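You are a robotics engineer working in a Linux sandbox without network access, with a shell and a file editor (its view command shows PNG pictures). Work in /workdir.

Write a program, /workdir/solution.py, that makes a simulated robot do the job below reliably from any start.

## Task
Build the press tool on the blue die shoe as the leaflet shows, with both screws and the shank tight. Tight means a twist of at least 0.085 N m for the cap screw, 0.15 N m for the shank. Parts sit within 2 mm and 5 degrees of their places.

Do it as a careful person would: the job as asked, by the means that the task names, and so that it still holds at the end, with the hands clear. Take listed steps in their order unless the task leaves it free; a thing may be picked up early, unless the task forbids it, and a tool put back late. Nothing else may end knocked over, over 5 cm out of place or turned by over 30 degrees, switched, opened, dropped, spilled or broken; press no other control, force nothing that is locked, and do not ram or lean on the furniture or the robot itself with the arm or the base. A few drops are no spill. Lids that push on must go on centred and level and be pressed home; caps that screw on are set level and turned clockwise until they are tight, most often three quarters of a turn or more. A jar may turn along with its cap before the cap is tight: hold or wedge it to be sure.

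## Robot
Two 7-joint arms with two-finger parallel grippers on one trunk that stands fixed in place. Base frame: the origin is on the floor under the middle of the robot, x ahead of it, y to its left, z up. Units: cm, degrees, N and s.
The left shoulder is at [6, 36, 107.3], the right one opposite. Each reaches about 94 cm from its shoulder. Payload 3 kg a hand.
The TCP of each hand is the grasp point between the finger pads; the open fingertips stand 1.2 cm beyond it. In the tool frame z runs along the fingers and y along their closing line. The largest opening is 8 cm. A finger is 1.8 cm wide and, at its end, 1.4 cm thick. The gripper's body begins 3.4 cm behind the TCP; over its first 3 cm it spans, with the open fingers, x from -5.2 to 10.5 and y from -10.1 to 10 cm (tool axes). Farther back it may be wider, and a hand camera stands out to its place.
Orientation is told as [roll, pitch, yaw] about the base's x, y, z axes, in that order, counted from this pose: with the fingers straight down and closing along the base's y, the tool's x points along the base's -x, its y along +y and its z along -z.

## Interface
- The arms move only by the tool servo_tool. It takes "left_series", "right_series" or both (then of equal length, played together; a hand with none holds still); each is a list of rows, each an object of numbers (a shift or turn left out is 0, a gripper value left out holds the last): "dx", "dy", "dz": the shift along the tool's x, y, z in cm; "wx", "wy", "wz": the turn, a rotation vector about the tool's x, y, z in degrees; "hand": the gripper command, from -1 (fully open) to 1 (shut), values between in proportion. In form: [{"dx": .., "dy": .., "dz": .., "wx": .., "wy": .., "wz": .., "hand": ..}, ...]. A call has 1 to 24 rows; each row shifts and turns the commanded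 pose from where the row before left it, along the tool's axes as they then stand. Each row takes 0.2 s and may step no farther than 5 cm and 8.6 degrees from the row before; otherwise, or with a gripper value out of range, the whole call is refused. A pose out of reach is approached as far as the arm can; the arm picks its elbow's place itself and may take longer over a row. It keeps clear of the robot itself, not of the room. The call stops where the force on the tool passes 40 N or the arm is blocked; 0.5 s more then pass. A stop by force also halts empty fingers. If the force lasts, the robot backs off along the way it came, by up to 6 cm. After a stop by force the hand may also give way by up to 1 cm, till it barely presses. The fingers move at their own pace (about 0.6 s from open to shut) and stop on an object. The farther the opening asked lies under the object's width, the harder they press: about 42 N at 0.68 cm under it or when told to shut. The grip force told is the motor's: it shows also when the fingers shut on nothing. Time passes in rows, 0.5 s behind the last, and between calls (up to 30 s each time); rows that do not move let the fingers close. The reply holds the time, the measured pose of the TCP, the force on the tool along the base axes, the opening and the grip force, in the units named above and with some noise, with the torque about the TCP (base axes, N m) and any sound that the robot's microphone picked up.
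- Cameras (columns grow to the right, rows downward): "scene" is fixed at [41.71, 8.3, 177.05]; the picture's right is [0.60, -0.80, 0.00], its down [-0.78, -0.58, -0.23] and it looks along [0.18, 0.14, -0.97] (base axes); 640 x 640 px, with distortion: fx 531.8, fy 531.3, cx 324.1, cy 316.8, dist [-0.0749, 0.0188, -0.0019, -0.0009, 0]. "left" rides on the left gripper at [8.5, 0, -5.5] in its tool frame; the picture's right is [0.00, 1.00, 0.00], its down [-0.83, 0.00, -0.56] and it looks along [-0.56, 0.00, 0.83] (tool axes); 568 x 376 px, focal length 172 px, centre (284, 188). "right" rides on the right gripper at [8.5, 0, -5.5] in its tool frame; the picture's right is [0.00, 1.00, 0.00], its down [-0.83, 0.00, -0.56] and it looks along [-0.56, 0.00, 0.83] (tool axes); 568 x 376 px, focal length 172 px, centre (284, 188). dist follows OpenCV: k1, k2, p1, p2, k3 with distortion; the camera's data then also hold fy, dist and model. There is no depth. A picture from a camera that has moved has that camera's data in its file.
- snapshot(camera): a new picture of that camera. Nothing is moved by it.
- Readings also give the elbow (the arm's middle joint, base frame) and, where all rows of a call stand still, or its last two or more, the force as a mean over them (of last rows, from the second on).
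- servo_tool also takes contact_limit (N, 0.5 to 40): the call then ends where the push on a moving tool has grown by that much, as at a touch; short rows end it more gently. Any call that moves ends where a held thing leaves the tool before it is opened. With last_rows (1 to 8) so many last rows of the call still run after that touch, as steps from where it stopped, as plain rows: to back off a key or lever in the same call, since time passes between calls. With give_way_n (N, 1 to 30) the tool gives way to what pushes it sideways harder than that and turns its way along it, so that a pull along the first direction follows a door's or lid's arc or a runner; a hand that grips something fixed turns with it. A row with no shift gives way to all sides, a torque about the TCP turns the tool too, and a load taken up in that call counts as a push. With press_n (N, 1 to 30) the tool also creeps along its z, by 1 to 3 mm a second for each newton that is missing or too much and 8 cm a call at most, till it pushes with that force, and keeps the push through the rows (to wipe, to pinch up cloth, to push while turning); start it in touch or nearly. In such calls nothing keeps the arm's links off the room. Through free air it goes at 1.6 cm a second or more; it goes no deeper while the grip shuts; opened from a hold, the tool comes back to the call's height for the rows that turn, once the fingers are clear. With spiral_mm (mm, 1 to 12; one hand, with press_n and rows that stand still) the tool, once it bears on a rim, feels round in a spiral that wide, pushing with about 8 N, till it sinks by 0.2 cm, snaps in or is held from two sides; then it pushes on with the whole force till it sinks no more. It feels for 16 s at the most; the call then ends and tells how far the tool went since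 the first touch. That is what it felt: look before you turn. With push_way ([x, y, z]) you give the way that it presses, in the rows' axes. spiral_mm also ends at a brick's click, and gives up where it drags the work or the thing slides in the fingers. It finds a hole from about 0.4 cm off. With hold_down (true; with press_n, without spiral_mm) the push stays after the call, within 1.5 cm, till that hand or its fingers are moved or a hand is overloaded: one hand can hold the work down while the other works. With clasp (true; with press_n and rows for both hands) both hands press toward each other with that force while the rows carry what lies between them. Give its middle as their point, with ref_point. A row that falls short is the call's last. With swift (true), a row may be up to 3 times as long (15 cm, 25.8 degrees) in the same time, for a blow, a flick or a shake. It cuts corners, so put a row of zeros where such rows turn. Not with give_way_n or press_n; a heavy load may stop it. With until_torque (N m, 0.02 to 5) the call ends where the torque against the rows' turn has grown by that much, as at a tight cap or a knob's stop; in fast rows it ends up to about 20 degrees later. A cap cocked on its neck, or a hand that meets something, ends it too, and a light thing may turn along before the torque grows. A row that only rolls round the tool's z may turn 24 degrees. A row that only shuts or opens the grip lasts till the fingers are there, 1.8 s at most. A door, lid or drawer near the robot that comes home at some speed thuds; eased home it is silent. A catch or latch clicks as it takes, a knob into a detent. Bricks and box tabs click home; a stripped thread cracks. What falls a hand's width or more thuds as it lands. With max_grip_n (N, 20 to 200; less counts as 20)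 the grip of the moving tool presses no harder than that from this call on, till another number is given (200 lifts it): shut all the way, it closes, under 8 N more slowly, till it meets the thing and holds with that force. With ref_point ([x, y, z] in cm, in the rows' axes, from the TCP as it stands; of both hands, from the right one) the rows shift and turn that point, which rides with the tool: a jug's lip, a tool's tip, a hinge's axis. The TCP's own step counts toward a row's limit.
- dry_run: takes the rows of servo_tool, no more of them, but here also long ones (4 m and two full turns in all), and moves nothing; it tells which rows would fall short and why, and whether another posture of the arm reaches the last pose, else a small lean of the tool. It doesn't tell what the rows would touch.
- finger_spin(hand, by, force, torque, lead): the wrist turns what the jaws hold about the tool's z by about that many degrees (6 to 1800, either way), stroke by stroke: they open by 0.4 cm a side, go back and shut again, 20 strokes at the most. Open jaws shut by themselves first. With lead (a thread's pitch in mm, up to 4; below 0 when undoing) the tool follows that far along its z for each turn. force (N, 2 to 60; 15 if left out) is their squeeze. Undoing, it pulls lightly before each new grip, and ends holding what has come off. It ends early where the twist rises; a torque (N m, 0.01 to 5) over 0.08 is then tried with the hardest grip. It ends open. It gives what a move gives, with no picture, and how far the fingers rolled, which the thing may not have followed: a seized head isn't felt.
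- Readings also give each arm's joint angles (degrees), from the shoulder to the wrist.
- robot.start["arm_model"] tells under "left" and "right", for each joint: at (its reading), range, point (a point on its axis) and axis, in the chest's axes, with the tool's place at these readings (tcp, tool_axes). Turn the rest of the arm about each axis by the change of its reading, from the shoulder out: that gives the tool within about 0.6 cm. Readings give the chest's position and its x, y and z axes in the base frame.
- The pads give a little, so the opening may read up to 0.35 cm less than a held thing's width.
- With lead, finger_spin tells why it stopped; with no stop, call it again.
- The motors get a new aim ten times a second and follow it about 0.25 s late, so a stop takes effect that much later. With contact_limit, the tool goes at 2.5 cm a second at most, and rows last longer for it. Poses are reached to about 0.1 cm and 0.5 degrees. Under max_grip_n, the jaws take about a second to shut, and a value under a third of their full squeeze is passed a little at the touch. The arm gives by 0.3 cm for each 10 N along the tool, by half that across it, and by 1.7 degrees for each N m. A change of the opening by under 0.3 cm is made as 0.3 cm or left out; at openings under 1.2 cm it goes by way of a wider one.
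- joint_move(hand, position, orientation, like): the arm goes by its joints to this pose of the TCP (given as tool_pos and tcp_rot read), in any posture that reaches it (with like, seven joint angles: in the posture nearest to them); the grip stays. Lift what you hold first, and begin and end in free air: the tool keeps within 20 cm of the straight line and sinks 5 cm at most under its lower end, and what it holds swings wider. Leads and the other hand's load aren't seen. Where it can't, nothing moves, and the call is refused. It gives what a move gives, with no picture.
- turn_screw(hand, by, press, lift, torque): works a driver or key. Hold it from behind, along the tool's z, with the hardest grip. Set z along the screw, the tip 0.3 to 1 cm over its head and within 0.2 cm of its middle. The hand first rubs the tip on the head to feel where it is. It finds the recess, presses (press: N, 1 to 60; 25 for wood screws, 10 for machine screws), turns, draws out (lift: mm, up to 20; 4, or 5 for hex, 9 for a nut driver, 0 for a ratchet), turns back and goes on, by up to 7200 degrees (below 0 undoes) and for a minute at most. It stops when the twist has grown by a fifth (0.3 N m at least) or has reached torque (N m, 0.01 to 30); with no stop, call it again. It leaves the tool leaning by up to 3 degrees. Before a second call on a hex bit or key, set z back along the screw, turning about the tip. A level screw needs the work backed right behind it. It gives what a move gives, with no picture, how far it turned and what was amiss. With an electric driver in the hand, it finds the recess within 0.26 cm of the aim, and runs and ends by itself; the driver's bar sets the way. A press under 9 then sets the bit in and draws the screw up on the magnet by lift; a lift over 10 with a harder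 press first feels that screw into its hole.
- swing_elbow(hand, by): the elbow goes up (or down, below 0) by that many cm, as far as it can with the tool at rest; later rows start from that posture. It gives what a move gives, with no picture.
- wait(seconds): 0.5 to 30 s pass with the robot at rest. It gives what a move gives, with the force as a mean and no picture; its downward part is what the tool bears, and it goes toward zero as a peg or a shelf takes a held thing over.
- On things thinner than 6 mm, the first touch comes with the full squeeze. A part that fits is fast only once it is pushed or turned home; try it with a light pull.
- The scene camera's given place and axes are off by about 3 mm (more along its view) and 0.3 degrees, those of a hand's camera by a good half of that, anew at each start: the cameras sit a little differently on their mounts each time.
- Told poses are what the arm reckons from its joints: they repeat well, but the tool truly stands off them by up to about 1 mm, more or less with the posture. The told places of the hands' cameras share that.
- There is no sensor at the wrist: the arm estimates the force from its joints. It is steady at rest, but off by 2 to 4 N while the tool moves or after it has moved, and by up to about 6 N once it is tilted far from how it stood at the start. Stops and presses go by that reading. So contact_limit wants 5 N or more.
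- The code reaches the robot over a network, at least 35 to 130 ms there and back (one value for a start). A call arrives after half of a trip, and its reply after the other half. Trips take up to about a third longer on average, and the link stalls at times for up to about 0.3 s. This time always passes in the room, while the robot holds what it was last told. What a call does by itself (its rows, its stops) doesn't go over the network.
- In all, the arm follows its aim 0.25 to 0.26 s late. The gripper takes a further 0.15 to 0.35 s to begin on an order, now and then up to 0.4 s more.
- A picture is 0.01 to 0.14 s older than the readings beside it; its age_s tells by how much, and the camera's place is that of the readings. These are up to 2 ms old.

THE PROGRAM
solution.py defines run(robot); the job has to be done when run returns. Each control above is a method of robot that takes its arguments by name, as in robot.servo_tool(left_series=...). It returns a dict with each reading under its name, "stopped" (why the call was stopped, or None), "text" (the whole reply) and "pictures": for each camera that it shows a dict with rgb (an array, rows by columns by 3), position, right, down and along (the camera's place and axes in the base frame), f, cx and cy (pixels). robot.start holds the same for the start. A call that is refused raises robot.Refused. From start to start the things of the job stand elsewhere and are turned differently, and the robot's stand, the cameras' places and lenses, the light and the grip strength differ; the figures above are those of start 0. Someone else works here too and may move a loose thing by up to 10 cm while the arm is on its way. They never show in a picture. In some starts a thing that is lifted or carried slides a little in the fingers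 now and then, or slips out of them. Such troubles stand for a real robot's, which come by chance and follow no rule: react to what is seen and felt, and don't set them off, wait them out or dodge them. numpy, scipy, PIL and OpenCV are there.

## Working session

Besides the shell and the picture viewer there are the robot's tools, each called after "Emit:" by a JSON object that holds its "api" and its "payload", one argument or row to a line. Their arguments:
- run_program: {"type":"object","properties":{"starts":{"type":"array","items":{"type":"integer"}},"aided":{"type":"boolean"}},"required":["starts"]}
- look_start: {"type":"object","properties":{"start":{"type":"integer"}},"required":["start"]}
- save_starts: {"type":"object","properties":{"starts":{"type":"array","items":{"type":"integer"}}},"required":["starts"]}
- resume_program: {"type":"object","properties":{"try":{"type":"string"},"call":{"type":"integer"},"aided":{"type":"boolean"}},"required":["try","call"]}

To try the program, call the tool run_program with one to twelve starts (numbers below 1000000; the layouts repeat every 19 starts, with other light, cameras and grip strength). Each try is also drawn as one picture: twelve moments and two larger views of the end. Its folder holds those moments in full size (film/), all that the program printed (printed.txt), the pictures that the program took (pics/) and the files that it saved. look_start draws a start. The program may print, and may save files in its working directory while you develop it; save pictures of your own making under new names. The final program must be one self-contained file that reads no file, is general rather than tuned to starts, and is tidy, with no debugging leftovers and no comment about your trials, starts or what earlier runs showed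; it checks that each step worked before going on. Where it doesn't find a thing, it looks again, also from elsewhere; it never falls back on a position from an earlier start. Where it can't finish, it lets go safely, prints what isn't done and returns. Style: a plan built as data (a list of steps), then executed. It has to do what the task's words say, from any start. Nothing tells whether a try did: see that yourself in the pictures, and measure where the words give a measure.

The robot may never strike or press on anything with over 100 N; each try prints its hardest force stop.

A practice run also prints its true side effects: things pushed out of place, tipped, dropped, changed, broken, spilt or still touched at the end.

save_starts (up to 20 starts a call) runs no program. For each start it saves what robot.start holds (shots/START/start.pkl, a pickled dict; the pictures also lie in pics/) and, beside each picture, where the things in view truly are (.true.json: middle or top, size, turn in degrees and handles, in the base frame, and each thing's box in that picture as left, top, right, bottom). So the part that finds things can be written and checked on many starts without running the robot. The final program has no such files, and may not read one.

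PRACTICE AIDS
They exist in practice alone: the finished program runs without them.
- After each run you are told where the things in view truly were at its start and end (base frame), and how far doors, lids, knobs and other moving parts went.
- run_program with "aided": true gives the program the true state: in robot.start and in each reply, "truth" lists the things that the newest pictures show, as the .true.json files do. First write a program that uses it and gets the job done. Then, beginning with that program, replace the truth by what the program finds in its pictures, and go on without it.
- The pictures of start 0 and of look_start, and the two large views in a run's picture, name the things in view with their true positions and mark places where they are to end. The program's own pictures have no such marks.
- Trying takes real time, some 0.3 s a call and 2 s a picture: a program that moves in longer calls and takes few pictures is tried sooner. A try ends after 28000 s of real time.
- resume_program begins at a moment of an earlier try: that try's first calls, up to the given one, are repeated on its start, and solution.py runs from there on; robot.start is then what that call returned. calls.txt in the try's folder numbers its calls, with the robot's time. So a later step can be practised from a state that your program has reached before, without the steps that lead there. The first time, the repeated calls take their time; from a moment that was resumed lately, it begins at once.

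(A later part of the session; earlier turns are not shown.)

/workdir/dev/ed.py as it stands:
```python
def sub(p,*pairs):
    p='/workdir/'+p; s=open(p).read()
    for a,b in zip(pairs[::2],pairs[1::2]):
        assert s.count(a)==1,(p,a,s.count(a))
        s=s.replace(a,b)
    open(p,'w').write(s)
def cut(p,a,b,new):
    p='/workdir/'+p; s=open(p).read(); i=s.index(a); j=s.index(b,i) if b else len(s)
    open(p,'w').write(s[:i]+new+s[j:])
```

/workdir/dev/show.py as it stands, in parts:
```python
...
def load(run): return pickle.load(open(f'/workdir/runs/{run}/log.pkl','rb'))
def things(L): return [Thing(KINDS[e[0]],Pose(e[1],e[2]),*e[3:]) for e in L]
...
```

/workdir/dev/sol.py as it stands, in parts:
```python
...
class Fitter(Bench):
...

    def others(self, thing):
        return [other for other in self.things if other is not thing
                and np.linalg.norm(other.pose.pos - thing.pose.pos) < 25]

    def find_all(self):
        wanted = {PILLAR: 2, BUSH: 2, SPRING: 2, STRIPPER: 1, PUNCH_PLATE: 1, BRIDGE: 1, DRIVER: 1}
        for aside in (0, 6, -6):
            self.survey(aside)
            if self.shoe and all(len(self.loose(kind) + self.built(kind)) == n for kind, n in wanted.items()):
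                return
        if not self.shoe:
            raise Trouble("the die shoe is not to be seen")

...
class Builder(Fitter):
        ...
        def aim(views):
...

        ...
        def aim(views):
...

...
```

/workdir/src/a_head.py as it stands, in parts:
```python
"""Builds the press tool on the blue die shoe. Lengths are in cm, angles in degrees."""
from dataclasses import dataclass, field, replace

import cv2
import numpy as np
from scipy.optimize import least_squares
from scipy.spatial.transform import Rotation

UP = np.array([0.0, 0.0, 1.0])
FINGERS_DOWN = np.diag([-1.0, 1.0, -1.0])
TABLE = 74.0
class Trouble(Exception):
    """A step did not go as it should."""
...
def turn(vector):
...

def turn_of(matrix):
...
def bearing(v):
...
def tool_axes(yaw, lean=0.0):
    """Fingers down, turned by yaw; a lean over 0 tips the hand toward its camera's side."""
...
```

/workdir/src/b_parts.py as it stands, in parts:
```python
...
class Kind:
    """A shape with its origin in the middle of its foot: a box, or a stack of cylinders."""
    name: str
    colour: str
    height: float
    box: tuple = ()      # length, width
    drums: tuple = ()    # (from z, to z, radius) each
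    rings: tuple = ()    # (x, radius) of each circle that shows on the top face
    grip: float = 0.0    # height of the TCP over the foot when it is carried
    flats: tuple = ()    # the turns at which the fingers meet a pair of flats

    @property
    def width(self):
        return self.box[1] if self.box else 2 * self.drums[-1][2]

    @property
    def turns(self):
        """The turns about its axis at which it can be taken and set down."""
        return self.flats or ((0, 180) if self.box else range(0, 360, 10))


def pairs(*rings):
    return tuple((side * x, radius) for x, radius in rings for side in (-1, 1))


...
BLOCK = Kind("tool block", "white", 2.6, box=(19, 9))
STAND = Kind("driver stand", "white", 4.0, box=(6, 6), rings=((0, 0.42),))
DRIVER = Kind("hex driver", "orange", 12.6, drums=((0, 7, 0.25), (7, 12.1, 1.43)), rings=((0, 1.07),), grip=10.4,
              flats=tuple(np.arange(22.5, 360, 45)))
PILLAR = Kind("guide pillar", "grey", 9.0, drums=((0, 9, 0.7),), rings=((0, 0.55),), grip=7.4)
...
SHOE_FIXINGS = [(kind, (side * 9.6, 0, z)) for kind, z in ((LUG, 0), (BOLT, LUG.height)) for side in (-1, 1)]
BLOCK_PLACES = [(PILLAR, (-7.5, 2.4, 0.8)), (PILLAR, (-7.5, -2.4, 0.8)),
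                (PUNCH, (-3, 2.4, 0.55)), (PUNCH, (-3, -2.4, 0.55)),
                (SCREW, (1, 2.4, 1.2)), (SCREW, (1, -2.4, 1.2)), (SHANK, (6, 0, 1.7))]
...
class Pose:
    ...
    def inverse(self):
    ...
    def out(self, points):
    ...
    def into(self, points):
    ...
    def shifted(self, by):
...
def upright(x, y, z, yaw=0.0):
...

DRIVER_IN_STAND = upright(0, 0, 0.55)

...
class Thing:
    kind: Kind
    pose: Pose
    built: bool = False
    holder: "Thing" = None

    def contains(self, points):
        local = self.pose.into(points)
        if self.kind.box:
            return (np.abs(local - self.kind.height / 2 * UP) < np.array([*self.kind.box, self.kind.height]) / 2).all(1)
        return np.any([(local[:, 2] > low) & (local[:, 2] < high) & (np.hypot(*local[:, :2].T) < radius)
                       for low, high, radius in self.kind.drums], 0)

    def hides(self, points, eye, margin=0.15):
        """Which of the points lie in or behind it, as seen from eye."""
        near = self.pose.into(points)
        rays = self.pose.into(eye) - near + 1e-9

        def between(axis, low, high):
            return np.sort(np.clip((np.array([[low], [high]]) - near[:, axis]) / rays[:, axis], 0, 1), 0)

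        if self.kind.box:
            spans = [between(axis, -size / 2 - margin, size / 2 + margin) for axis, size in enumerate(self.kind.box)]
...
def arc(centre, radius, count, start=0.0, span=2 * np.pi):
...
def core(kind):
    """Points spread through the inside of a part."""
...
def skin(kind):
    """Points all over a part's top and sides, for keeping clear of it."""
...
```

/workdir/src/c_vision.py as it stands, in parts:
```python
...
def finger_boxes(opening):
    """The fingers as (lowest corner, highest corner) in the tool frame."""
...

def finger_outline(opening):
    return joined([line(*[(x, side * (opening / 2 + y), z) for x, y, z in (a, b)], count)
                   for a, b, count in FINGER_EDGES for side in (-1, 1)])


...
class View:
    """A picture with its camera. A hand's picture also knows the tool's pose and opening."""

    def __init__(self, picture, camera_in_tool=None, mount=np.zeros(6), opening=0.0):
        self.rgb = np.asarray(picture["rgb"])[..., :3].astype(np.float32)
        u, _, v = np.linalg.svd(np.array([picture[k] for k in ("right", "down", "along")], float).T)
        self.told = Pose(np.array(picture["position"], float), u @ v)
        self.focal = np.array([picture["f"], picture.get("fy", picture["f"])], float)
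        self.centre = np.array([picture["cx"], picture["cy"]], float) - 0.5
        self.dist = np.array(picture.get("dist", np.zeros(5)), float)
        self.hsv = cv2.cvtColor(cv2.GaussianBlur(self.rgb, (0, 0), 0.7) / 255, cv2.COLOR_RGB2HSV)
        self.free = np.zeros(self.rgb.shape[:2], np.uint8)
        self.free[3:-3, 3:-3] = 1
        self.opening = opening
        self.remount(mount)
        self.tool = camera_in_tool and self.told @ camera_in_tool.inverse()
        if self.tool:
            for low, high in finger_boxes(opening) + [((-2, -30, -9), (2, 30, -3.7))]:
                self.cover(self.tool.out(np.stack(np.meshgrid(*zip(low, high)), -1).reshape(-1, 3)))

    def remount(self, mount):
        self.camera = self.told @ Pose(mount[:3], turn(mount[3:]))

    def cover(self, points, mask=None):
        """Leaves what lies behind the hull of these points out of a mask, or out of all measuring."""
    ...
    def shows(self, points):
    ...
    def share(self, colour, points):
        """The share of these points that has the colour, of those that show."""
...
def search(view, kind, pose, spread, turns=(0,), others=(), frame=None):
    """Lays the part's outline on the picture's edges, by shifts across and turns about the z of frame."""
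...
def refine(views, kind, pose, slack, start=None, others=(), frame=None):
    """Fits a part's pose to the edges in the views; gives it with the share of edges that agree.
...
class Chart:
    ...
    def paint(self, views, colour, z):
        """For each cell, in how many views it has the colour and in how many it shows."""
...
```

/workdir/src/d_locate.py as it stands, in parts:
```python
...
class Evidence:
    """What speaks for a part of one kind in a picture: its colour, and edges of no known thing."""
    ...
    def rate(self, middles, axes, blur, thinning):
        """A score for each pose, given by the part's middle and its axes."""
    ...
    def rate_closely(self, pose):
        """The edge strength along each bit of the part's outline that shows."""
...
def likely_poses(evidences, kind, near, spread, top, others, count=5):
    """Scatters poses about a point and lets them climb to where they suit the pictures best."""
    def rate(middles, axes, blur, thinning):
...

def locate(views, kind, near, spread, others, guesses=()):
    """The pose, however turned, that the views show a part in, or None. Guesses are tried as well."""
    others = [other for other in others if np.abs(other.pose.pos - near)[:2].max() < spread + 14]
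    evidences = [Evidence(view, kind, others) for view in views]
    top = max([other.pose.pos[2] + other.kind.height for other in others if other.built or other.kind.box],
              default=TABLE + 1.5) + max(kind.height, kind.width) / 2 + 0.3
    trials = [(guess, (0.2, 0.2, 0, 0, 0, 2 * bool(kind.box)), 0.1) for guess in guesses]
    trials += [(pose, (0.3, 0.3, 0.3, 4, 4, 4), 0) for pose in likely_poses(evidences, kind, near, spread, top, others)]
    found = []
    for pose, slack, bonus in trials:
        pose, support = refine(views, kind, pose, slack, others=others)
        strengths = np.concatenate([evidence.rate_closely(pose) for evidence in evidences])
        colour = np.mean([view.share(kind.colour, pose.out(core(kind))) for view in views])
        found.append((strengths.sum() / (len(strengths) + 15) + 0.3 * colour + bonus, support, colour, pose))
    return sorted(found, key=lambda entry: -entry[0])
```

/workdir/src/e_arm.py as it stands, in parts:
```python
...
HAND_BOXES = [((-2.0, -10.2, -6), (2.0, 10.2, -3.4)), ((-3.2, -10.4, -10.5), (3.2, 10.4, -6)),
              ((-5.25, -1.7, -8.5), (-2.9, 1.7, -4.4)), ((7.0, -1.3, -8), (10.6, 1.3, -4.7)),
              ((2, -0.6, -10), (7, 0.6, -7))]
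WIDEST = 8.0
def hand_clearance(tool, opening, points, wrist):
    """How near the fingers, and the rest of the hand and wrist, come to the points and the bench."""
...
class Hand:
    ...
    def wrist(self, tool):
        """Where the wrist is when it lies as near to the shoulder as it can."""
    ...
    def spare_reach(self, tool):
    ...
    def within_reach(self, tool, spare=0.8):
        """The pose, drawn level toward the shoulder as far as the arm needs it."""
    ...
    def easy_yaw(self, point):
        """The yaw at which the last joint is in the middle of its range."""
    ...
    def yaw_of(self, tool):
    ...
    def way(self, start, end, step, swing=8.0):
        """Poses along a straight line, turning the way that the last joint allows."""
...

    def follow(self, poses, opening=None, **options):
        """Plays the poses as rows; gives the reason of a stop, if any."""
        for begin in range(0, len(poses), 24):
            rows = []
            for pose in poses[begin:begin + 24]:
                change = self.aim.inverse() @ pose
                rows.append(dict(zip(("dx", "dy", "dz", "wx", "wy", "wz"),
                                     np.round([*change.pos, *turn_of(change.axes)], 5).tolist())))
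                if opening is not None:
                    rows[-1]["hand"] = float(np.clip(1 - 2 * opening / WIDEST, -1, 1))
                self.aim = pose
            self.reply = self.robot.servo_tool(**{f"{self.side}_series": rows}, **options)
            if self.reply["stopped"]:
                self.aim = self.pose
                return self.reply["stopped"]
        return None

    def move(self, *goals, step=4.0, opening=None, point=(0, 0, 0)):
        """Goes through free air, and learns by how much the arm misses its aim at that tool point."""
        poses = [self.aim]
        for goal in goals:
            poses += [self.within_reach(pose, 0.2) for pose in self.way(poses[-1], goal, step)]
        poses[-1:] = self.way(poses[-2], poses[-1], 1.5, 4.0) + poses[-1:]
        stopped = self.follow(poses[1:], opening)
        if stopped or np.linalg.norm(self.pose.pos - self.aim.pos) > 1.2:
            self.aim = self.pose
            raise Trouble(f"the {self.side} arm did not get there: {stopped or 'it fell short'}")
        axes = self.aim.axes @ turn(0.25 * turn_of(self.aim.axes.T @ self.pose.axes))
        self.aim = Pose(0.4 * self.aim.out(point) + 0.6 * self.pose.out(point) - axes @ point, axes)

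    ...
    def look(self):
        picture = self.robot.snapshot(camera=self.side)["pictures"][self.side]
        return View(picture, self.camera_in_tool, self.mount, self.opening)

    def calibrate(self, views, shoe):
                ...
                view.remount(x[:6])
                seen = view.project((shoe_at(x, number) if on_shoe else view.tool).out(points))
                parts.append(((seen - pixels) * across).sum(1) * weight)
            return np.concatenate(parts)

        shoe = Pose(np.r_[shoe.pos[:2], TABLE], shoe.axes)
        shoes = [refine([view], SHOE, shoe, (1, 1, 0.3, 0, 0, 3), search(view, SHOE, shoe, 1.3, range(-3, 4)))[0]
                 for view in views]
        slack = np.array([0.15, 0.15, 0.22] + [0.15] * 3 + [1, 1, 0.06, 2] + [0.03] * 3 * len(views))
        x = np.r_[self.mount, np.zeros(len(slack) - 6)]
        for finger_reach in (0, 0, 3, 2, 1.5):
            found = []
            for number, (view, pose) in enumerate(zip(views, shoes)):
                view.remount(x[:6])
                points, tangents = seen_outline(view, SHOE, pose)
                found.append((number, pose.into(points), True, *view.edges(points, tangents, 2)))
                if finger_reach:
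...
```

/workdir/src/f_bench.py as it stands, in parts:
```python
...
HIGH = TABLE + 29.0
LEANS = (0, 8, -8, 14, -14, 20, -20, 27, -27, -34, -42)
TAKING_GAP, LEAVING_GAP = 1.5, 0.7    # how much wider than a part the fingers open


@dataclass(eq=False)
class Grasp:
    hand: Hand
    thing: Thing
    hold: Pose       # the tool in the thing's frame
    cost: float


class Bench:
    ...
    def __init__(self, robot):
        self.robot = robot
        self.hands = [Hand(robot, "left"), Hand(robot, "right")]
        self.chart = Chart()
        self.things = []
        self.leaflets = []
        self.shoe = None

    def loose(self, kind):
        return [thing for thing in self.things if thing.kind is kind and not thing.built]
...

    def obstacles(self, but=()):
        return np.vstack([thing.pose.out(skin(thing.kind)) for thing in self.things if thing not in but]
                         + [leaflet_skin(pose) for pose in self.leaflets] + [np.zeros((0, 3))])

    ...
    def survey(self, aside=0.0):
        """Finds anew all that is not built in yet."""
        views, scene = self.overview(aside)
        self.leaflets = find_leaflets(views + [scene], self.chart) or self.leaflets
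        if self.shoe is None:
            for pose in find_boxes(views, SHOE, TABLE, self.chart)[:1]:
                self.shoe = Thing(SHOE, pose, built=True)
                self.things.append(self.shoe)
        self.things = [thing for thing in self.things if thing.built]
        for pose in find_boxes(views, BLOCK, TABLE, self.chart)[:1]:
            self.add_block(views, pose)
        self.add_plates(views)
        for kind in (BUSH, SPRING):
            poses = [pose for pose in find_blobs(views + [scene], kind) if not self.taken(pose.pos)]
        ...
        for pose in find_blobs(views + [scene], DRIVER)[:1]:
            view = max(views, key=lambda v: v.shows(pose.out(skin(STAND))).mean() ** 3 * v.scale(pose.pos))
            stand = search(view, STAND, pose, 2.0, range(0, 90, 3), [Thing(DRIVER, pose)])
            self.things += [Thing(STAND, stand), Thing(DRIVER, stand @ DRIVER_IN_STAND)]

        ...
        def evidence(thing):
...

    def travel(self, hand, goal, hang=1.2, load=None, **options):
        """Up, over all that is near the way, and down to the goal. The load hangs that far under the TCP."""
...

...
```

```bash
cd /workdir && cat > /tmp/e.py <<'E'
import sys; sys.path.insert(0,'dev')
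from ed import *
sub('src/a_head.py',', field, replace',', field')
# ---- parts
cut('src/b_parts.py','    flats: tuple','def pairs','''    step: int = 10       # the turn after which it can be taken or set down alike

    @property
    def width(self):
        return self.box[1] if self.box else 2 * self.drums[-1][2]

    @property
    def turns(self):
        return range(0, 360, 180 if self.box else self.step)

    @property
    def reversible(self):
        return len(self.drums) == 1

    @property
    def stands(self):
        """Whether it stands safely on the bare bench."""
        return len(self.drums) < 2 and self.height < 2 * self.width


''')
sub('src/b_parts.py',''' rings=((0, 1.07),), grip=10.4,
              flats=tuple(np.arange(22.5, 360, 45)))''',''' rings=((0, 1.07),),
              grip=10.4, step=45)''','upright(0, 0, 0.55)','upright(0, 0, 0.55, 22.5)','''    holder: "Thing" = None
''','''    holder: "Thing" = None
    doubt: float = 1.0    # how far it may be from pose

    @property
    def middle(self):
        return self.pose.out(self.kind.height / 2 * UP)

    @property
    def top(self):
        return self.pose.out(skin(self.kind))[:, 2].max()
''')
open('src/b_parts.py','a').write('''

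def resting(kind, spot, yaw, tilt=0.0):
    """The pose of a part whose middle is over the spot and whose lowest point is level with it."""
    axes = turn([0, 0, yaw]) @ turn([0, tilt, 0])
    lowest = 0 if kind.box else min(z * axes[2, 2] - radius * abs(axes[2, 0])
                                    for low, high, radius in kind.drums for z in (low, high))
    return Pose(np.r_[spot[:2] - kind.height / 2 * axes[:2, 2], spot[2] - lowest], axes)


def lying_tilt(kind):
    """How far from upright a round part comes to lie: on its head and its tip, or on a long drum."""
    (_, _, thin), (low, high, thick) = kind.drums[0], kind.drums[-1]
    return 90 - (np.degrees(np.arctan2(thick - thin, low)) if high - low < 1 else 0)
''')
# ---- vision
cut('src/c_vision.py','    def __init__(self, picture','    def remount','''    def __init__(self, picture, hand=None):
        self.rgb = np.asarray(picture["rgb"])[..., :3].astype(np.float32)
        u, _, v = np.linalg.svd(np.array([picture[k] for k in ("right", "down", "along")], float).T)
        self.camera = self.told = Pose(np.array(picture["position"], float), u @ v)
        self.focal = np.array([picture["f"], picture.get("fy", picture["f"])], float)
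        self.centre = np.array([picture["cx"], picture["cy"]], float) - 0.5
        self.dist = np.array(picture.get("dist", np.zeros(5)), float)
        self.hsv = cv2.cvtColor(cv2.GaussianBlur(self.rgb, (0, 0), 0.7) / 255, cv2.COLOR_RGB2HSV)
        self.free = np.zeros(self.rgb.shape[:2], np.uint8)
        self.free[3:-3, 3:-3] = 1
        if hand:
            self.tool, self.opening = hand.pose, hand.opening
            self.told = self.tool @ hand.camera_in_tool
            self.remount(hand.mount)
            for low, high in finger_boxes(self.opening) + [((-2, -30, -9), (2, 30, -3.7))]:
                self.cover(self.tool.out(box_points(low, high)))

''')
sub('src/c_vision.py','def finger_outline','''def box_points(low, high, spacing=99.0):
    axes = [np.linspace(a, b, 2 + int((b - a) / spacing)) for a, b in zip(low, high)]
    return np.stack(np.meshgrid(*axes), -1).reshape(-1, 3)


def finger_outline''')
cut('src/d_locate.py','def locate(',None,'''def come_to_rest(kind, pose, others):
    """The poses like this one in which the part would rest on the level face under it."""
    middle = pose.out(kind.height / 2 * UP)
    floor = max([other.top for other in others if other.kind.box and other.top < middle[2]
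                 and other.contains(np.array([[*middle[:2], other.middle[2]]]))[0]], default=TABLE)
    spot = np.r_[middle[:2], floor]
    if kind.box:
        poses = [resting(kind, spot, pose.yaw)]
    elif abs(pose.tilt - 90) < 45:
        poses = [resting(kind, spot, bearing(way * pose.axes[:, 2]), lying_tilt(kind)) for way in (1, -1)]
    else:
        poses = [resting(kind, spot, 0, tilt) for tilt in (0, 180)]
    return poses[:1] if kind.reversible else poses


def locate(views, kind, near, spread, others, guesses=()):
    """The poses, however turned, that the views may show a part in, with their scores, best first."""
    others = [other for other in others if np.abs(other.pose.pos - near)[:2].max() < spread + 14]
    evidences = [Evidence(view, kind, others) for view in views]
    top = max([other.top for other in others if other.built or other.kind.box] + [TABLE + 1.5])
    free = [refine(views, kind, pose, (0.3, 0.3, 0.3, 4, 4, 4), others=others)[0] for pose in
            likely_poses(evidences, kind, near, spread, top + max(kind.height, kind.width) / 2 + 0.3, others)]
    supported = [rest for pose in free for rest in come_to_rest(kind, pose, others)]
    supported += [guess for guess in guesses if np.abs(guess.pos - near)[:2].max() < spread]
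    supported = [refine(views, kind, pose, (0.2, 0.2, 0, 0, 0, 5 * bool(kind.box or pose.tilt)), others=others)[0]
                 for pose in supported]
    found = []
    for pose in free + supported:
        strengths = np.concatenate([evidence.rate_closely(pose) for evidence in evidences])
        colour = np.mean([view.share(kind.colour, pose.out(core(kind))) for view in views])
        found.append((strengths.sum() / (len(strengths) + 15) + 0.3 * colour + 0.08 * (pose in supported), pose))
    return sorted(found, key=lambda entry: -entry[0])


def find_slide(views, kind, held):
    """A part's pose in the tool frame if the views show plainly that it is no longer at held, else None."""
    along = np.arange(-2.4, 2.5, 0.15) if kind.box else np.arange(-0.6, 0.7, 0.15)
    dx, dz, swing = (grid.ravel() for grid in np.meshgrid(along, np.arange(-1.05, 2.2, 0.15), np.arange(-24, 25, 2)))
    swings = Rotation.from_rotvec(np.outer(swing, [0, 1, 0]), degrees=True).as_matrix()
    middles = swings @ held.out(kind.height / 2 * UP) + np.c_[dx, 0 * dx, dz]
    axes = swings @ held.axes
    scores = np.min([Evidence(view, kind, ()).rate(view.tool.out(middles), view.tool.axes @ axes, 1.0, 2)
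                     for view in views], 0)
    change = np.linalg.norm([dx, dz, swing / 8], axis=0)
    best = np.argmax(scores - 0.02 * change)
    if scores[best] < scores[change < 0.3].max() + 0.1:
        return None
    return Pose(middles[best] - kind.height / 2 * axes[best, :, 2], axes[best])
''')
# ---- arm
sub('src/e_arm.py','''        picture = self.robot.snapshot(camera=self.side)["pictures"][self.side]
        return View(picture, self.camera_in_tool, self.mount, self.opening)''','''        self.reply = self.robot.snapshot(camera=self.side)
        return View(self.reply["pictures"][self.side], self)''','[0.15, 0.15, 0.22]','[0.18, 0.18, 0.22]')
cut('src/e_arm.py','    def follow(','    def move(','''    def series(self, poses, opening=None):
        """The rows that lead from the aim through the poses."""
        changes = [a.inverse() @ b for a, b in zip([self.aim] + poses, poses)]
        grip = {} if opening is None else {"hand": float(np.clip(1 - 2 * opening / WIDEST, -1, 1))}
        return {f"{self.side}_series": [
            dict(zip(("dx", "dy", "dz", "wx", "wy", "wz"), np.round([*change.pos, *turn_of(change.axes)], 5).tolist()),
                 **grip) for change in changes]}

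    def follow(self, poses, opening=None, **options):
        """Plays the poses as rows; gives the reason of a stop, if any."""
        for begin in range(0, len(poses), 24):
            self.reply = self.robot.servo_tool(**self.series(poses[begin:begin + 24], opening), **options)
            self.aim = self.pose if self.reply["stopped"] else poses[begin:begin + 24][-1]
            if self.reply["stopped"]:
                return self.reply["stopped"]
        return None

    def reaches(self, goals):
        """Whether the arm could go to the goals in turn, coming to each from above."""
        poses = [self.aim]
        for goal in goals:
            above = self.within_reach(goal.shifted(10 * UP), 0.3)
            poses += self.way(poses[-1], above, 99, 110) + [goal, above]
        return "fall short" not in self.robot.dry_run(**self.series(poses[1:-1]))["text"]

''')
sub('src/e_arm.py','''            poses += [self.within_reach(pose, 0.2) for pose in self.way(poses[-1], goal, step)]
''','''            poses += poses[1:][-1:] + [self.within_reach(pose, 0.2) for pose in self.way(poses[-1], goal, step)]
''')
# ---- bench
sub('src/f_bench.py','''LEANS = (0, 8, -8, 14, -14, 20, -20, 27, -27, -34, -42)
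TAKING_GAP, LEAVING_GAP = 1.5, 0.7    # how much wider than a part the fingers open


@dataclass(eq=False)
class Grasp:
    hand: Hand
    thing: Thing
    hold: Pose       # the tool in the thing's frame
    cost: float
''','','''        self.shoe = None
''','''        self.shoe = None
        self.bare = None    # for each cell of the chart, how far the bare bench reaches around it
''','''    def obstacles(''','''    def others(self, thing):
        return [other for other in self.things if other is not thing
                and np.linalg.norm(other.pose.pos - thing.pose.pos) < 25]

    def shift(self, thing, pose):
        """Gives a thing a new pose, and what it holds goes along."""
        for other in self.things:
            if other.holder is thing:
                other.pose = pose @ thing.pose.inverse() @ other.pose
        thing.pose = pose

    def obstacles(''','''                self.things.append(self.shoe)
''','''                self.things = [self.shoe] + [Thing(kind, pose @ upright(*place), True, self.shoe)
                                             for kind, place in SHOE_FIXINGS]
        green = (self.chart.paint(views, "green", TABLE)[0] > 0.5).astype(np.uint8)
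        self.bare = cv2.distanceTransform(cv2.medianBlur(green, 5), cv2.DIST_L2, 3) * self.chart.cell
''','''            stand = search(view, STAND, pose, 2.0, range(0, 90, 3), [Thing(DRIVER, pose)])
            self.things += [Thing(STAND, stand), Thing(DRIVER, stand @ DRIVER_IN_STAND)]''','''            stand = Thing(STAND, search(view, STAND, pose, 2.0, range(0, 90, 3), [Thing(DRIVER, pose)]))
            self.things += [stand, Thing(DRIVER, stand.pose @ DRIVER_IN_STAND, holder=stand)]''')
cut('src/f_bench.py','    def travel(',None,'''    def sockets(self, thing):
        """The free holes in the block or the stand that take this thing: its pose there, and the holder."""
        holes = [(stand.pose @ DRIVER_IN_STAND, stand) for stand in self.loose(STAND) if thing.kind is DRIVER]
        holes += [(block.pose @ upright(*place), block) for block in self.loose(BLOCK)
                  for kind, place in BLOCK_PLACES if kind is thing.kind]
        return [(pose, holder) for pose, holder in holes if all(
            other is thing or np.linalg.norm(other.pose.pos - pose.pos) > 1 for other in self.loose(thing.kind))]

    def free_spots(self, thing):
        """A few places on the bare bench near the shoe, those with the most room first."""
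        spots = self.chart.points(TABLE)[::6, ::6].reshape(-1, 3)
        room = np.minimum(self.bare[::6, ::6].ravel(), KDTree(self.obstacles([thing])[:, :2]).query(spots[:, :2])[0])
        away = np.linalg.norm((spots[:, :2] - [60, self.shoe.pose.pos[1]]) * [1, 0.6], axis=1)
        merit = np.where((room > 4) & (spots[:, 0] > 44), np.minimum(room, 10) - (away / 9) ** 2, -np.inf)
        found = []
        while len(found) < 4 and np.isfinite(merit.max()):
            found.append(spots[merit.argmax()])
            merit[np.linalg.norm(spots - found[-1], axis=1) < 7] = -np.inf
        return found

    def headroom(self, hand, tools, load=None):
        """The least height of the TCP at which hand and load, placed like these tools, clear all things."""
        def cells(points):
            return tuple(np.clip(np.round(points[:, :2] + [0, 100]).astype(int), 0, 199).T)

        points, heights = self.obstacles([load and load.thing]), np.full((200, 200), TABLE)
        np.maximum.at(heights, cells(points), points[:, 2])
        heights = cv2.dilate(heights, cv2.getStructuringElement(cv2.MORPH_ELLIPSE, (7, 7)))
        body = np.vstack([box_points(*box, 3) for box in HAND_BOXES + finger_boxes(0) + finger_boxes(6)])
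        carried = load.hold.into(skin(load.thing.kind)) if load else np.zeros((0, 3))
        needs = []
        for tool in map(hand.within_reach, tools):
            parts = np.vstack([tool.out(body), tool.out(carried) - UP, arc(hand.wrist(tool) - 6 * UP, 4, 8)[0]])
            needs.append((heights[cells(parts)] - parts[:, 2]).max() + tool.pos[2])
        return max(needs) + 1.5

    def travel(self, hand, goal, load=None, opening=None):
        """Up, over all that is near the way, and down to the goal."""
        start = hand.aim
        height = max(self.headroom(hand, [start] + hand.way(start, goal, 2, 10), load), start.pos[2], goal.pos[2])
        corners = [Pose(np.r_[pose.pos[:2], height], pose.axes) for pose in (start, goal) if pose.pos[2] < height - 0.1]
        hand.move(*corners, goal, opening=opening)

    def parking(self, hand):
        """Where a hand waits: high up at its own side, the right one clear of the wall."""
        spot = (52, 56) if hand.sign > 0 else (58, self.shoe.pose.pos[1] - 40)
        return Pose(np.array([*spot, HIGH + 2]), tool_axes(0))

    def make_room(self, hand):
        other = self.hands[hand.sign > 0]
        if np.linalg.norm(other.aim.pos - self.parking(other).pos) > 3:
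            self.travel(other, self.parking(other))

    def apart(self, hand, point):
        """How far a point is from where the other hand waits."""
        return hand.sign * (point[1] - self.parking(self.hands[hand.sign > 0]).pos[1])

    def hand_for(self, point):
        """A hand that reaches the point with its fingers straight down, the nearer one if both do."""
        hand = max(self.hands, key=lambda hand: (
            self.apart(hand, point) > 25, min(hand.spare_reach(Pose(point, FINGERS_DOWN)), 2.5),
            -np.linalg.norm(hand.aim.pos - point)))
        self.make_room(hand)
        return hand

    def look_around(self, hand, point, height, yaws=(-115, 0, 115), load=None):
        """Pictures of a point from several sides, with the TCP that far over it."""
        easy, views = hand.easy_yaw(point), []
        for yaw in sorted(yaws, reverse=hand.yaw_of(hand.aim) > easy + np.mean(yaws)):
            tool = hand.within_reach(Pose(point + height * UP, tool_axes(easy + yaw)), 1.0)
            tool.pos[2] = max(tool.pos[2], self.headroom(hand, [tool], load))
            self.travel(hand, hand.within_reach(tool), load, None if load else WIDEST)
            views.append(hand.look())
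            for sheet in map(leaflet_skin, self.leaflets):
                if views[-1].shows(sheet).any():
                    views[-1].cover(sheet[views[-1].camera.into(sheet)[:, 2] > 0.3])
        return views


# -------------------------------------------------------------------------------- choosing grips

LEANS = (0, 8, -8, 14, -14, 20, -20, 27, -27, -34, -42)
TAKING_GAP, LEAVING_GAP = 1.3, 0.7    # how much wider than a part the fingers open


@dataclass(eq=False)
class Grasp:
    hand: Hand
    thing: Thing
    hold: Pose       # the tool in the thing's frame
    tools: list      # the tool's poses where it takes the thing and at the goals
    cost: float


def holds(thing, lean):
    """The ways in which a tool with this lean may sit on a thing as it stands or lies, with their costs."""
    kind, pose, axes = thing.kind, thing.pose, tool_axes(0, lean)
    tips = np.abs(axes[2]) @ [0.9, 0, 1.2]
    if kind.box or pose.tilt < 15:
        for x in (0, -1.5, 1.5) if kind.box else (0,):
            yield 4 * abs(x), Pose(np.array([x - 0.35 * bool(kind.box), 0, kind.grip + max(tips - 1.2, 0)]), axes)
        return
    low, high, radius = kind.drums[-1]
    waist = high - min((high - low) / 2, 1.3)
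    for way_up in [pose] + [pose @ Pose(kind.height * UP, turn([0, 180, 0]))] * kind.reversible:
        for along in np.arange(waist, min(waist - 0.1, low + 2.5), -1.6):
            spot = way_up.out(along * UP) + max(tips + 0.12 - radius, 0) * UP
            for yaw in bearing(pose.axes[:, 2]) + np.array([0, 180]):
                yield 0.5 * (waist - along), way_up.inverse() @ Pose(spot, tool_axes(yaw, lean))


class Planner(Bench):
    """Chooses the hand and the grip for a thing."""

    def __init__(self, robot):
        super().__init__(robot)
        self.failed = []    # (hand, tool pose) of each stance that has not worked

    def stance_cost(self, hand, tool, opening, points):
        """How awkward a tool pose is; infinite where it is out of reach or too near to something."""
        lean = 180 - tool.tilt
        if lean > 64 or abs(tool.axes[2, 1]) > 0.5:
            return np.inf
        spare = min(hand.spare_reach(tool), hand.spare_reach(tool.shifted(8 * UP)))
        twist = abs(hand.yaw_of(tool) - hand.easy_yaw(tool.pos))
        apart = min(self.apart(hand, tool.pos), self.apart(hand, hand.wrist(tool)))
        if spare < 0.45 or twist > 135 or apart < 23:
            return np.inf
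        fingers, body = hand_clearance(tool, opening, points, hand.wrist(tool))
        if fingers < 0.08 or body < 0.4:
            return np.inf
        failures = sum(other is hand and np.linalg.norm(tried.pos - tool.pos) < 1.2
                       and np.linalg.norm(tried.axes - tool.axes) < 0.4 for other, tried in self.failed)
        return (lean / 6 + 4 * max(1.5 - spare, 0) + (twist / 90) ** 2 + 0.1 * max(34 - apart, 0)
                + 12 * max(0.6 - fingers, 0) + 4 * max(1.6 - body, 0) + 10 * failures)

    def best_stance(self, hand, thing, pose, hold, gap, points=None):
        """The cheapest tool pose that holds the thing at pose, turned any way that it may be, with its cost."""
        points = self.obstacles([thing]) if points is None else points
        points = points[np.linalg.norm(points - pose.pos, axis=1) < 32]
        tools = [pose @ upright(0, 0, 0, yaw) @ hold for yaw in thing.kind.turns]
        return min(((self.stance_cost(hand, tool, thing.kind.width + gap, points), tool) for tool in tools),
                   key=lambda stance: stance[0])

    def cheapest_grasp(self, things, goals, leans):
        best = Grasp(None, None, None, [], np.inf)
        obstacles = {thing: self.obstacles([thing]) for thing in things}
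        for lean, thing, hand in product(leans, things, self.hands):
            for cost, hold in holds(thing, lean):
                tools = []
                for pose, gap in [(thing.pose, TAKING_GAP)] + [(goal, LEAVING_GAP) for goal in goals]:
                    if cost + abs(lean) / 6 * (not tools) >= best.cost:
                        break
                    extra, tool = self.best_stance(hand, thing, pose, hold, gap, obstacles[thing])
                    cost, tools = cost + extra, tools + [tool]
                else:
                    best = min(best, Grasp(hand, thing, hold, tools, cost), key=lambda grasp: grasp.cost)
        return best if best.hand else None

    def plan_grasp(self, things, goals, leans=LEANS):
        """The best way to take one of the things and bring it to the goals without a new grip, or None."""
        for _ in range(8):
            grasp = self.cheapest_grasp(things, goals, leans)
            if not grasp or all(tool.tilt > 165 for tool in grasp.tools):
                return grasp
            self.make_room(grasp.hand)
            for count in range(1, len(grasp.tools) + 1):
                if not grasp.hand.reaches(grasp.tools[:count]):
                    self.failed.append((grasp.hand, grasp.tools[count - 1]))
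                    break
            else:
                return grasp
        return None

    def plan_relay(self, thing):
        """A way to move a thing to the bare bench, to stand there or to lie handily; gives grasp and pose."""
        kind, spots = thing.kind, self.free_spots(thing)
        choices = [[resting(kind, spot, yaw) for spot in spots for yaw in ((-90, 0) if kind.box else (0,))]] * kind.stands
        if not kind.box:
            choices += [[resting(kind, spot, yaw, 24) for spot in spots for yaw in (0, -60, 60)]] * kind.stands
            choices.append(self.handy_lies(thing, spots))
        for pose in chain(*choices):
            if grasp := self.plan_grasp([thing], [pose]):
                return grasp, pose
        raise Trouble(f"the {kind.name} cannot be taken from where it is")

    def handy_lies(self, thing, spots):
        """Poses in which a round part may lie so that a hand leaning toward its top can take it, best first."""
        points, found = self.obstacles([thing]), []
        for spot, yaw in product(spots, range(0, 360, 30)):
            pose = resting(thing.kind, spot, yaw, lying_tilt(thing.kind))
            tool = pose @ next(holds(Thing(thing.kind, pose), LEANS[-1]))[1]
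            found.append((min(self.stance_cost(hand, tool, WIDEST, points) for hand in self.hands), pose))
        yield from [pose for cost, pose in sorted(found, key=lambda entry: entry[0])[:6] if np.isfinite(cost)]
''')
sub('src/a_head.py','import dataclass, field\n','import dataclass, field\nfrom itertools import chain, product\n','from scipy.spatial.transform','from scipy.spatial import KDTree\nfrom scipy.spatial.transform')
E
python3 /tmp/e.py
```

```text
(no output)
```

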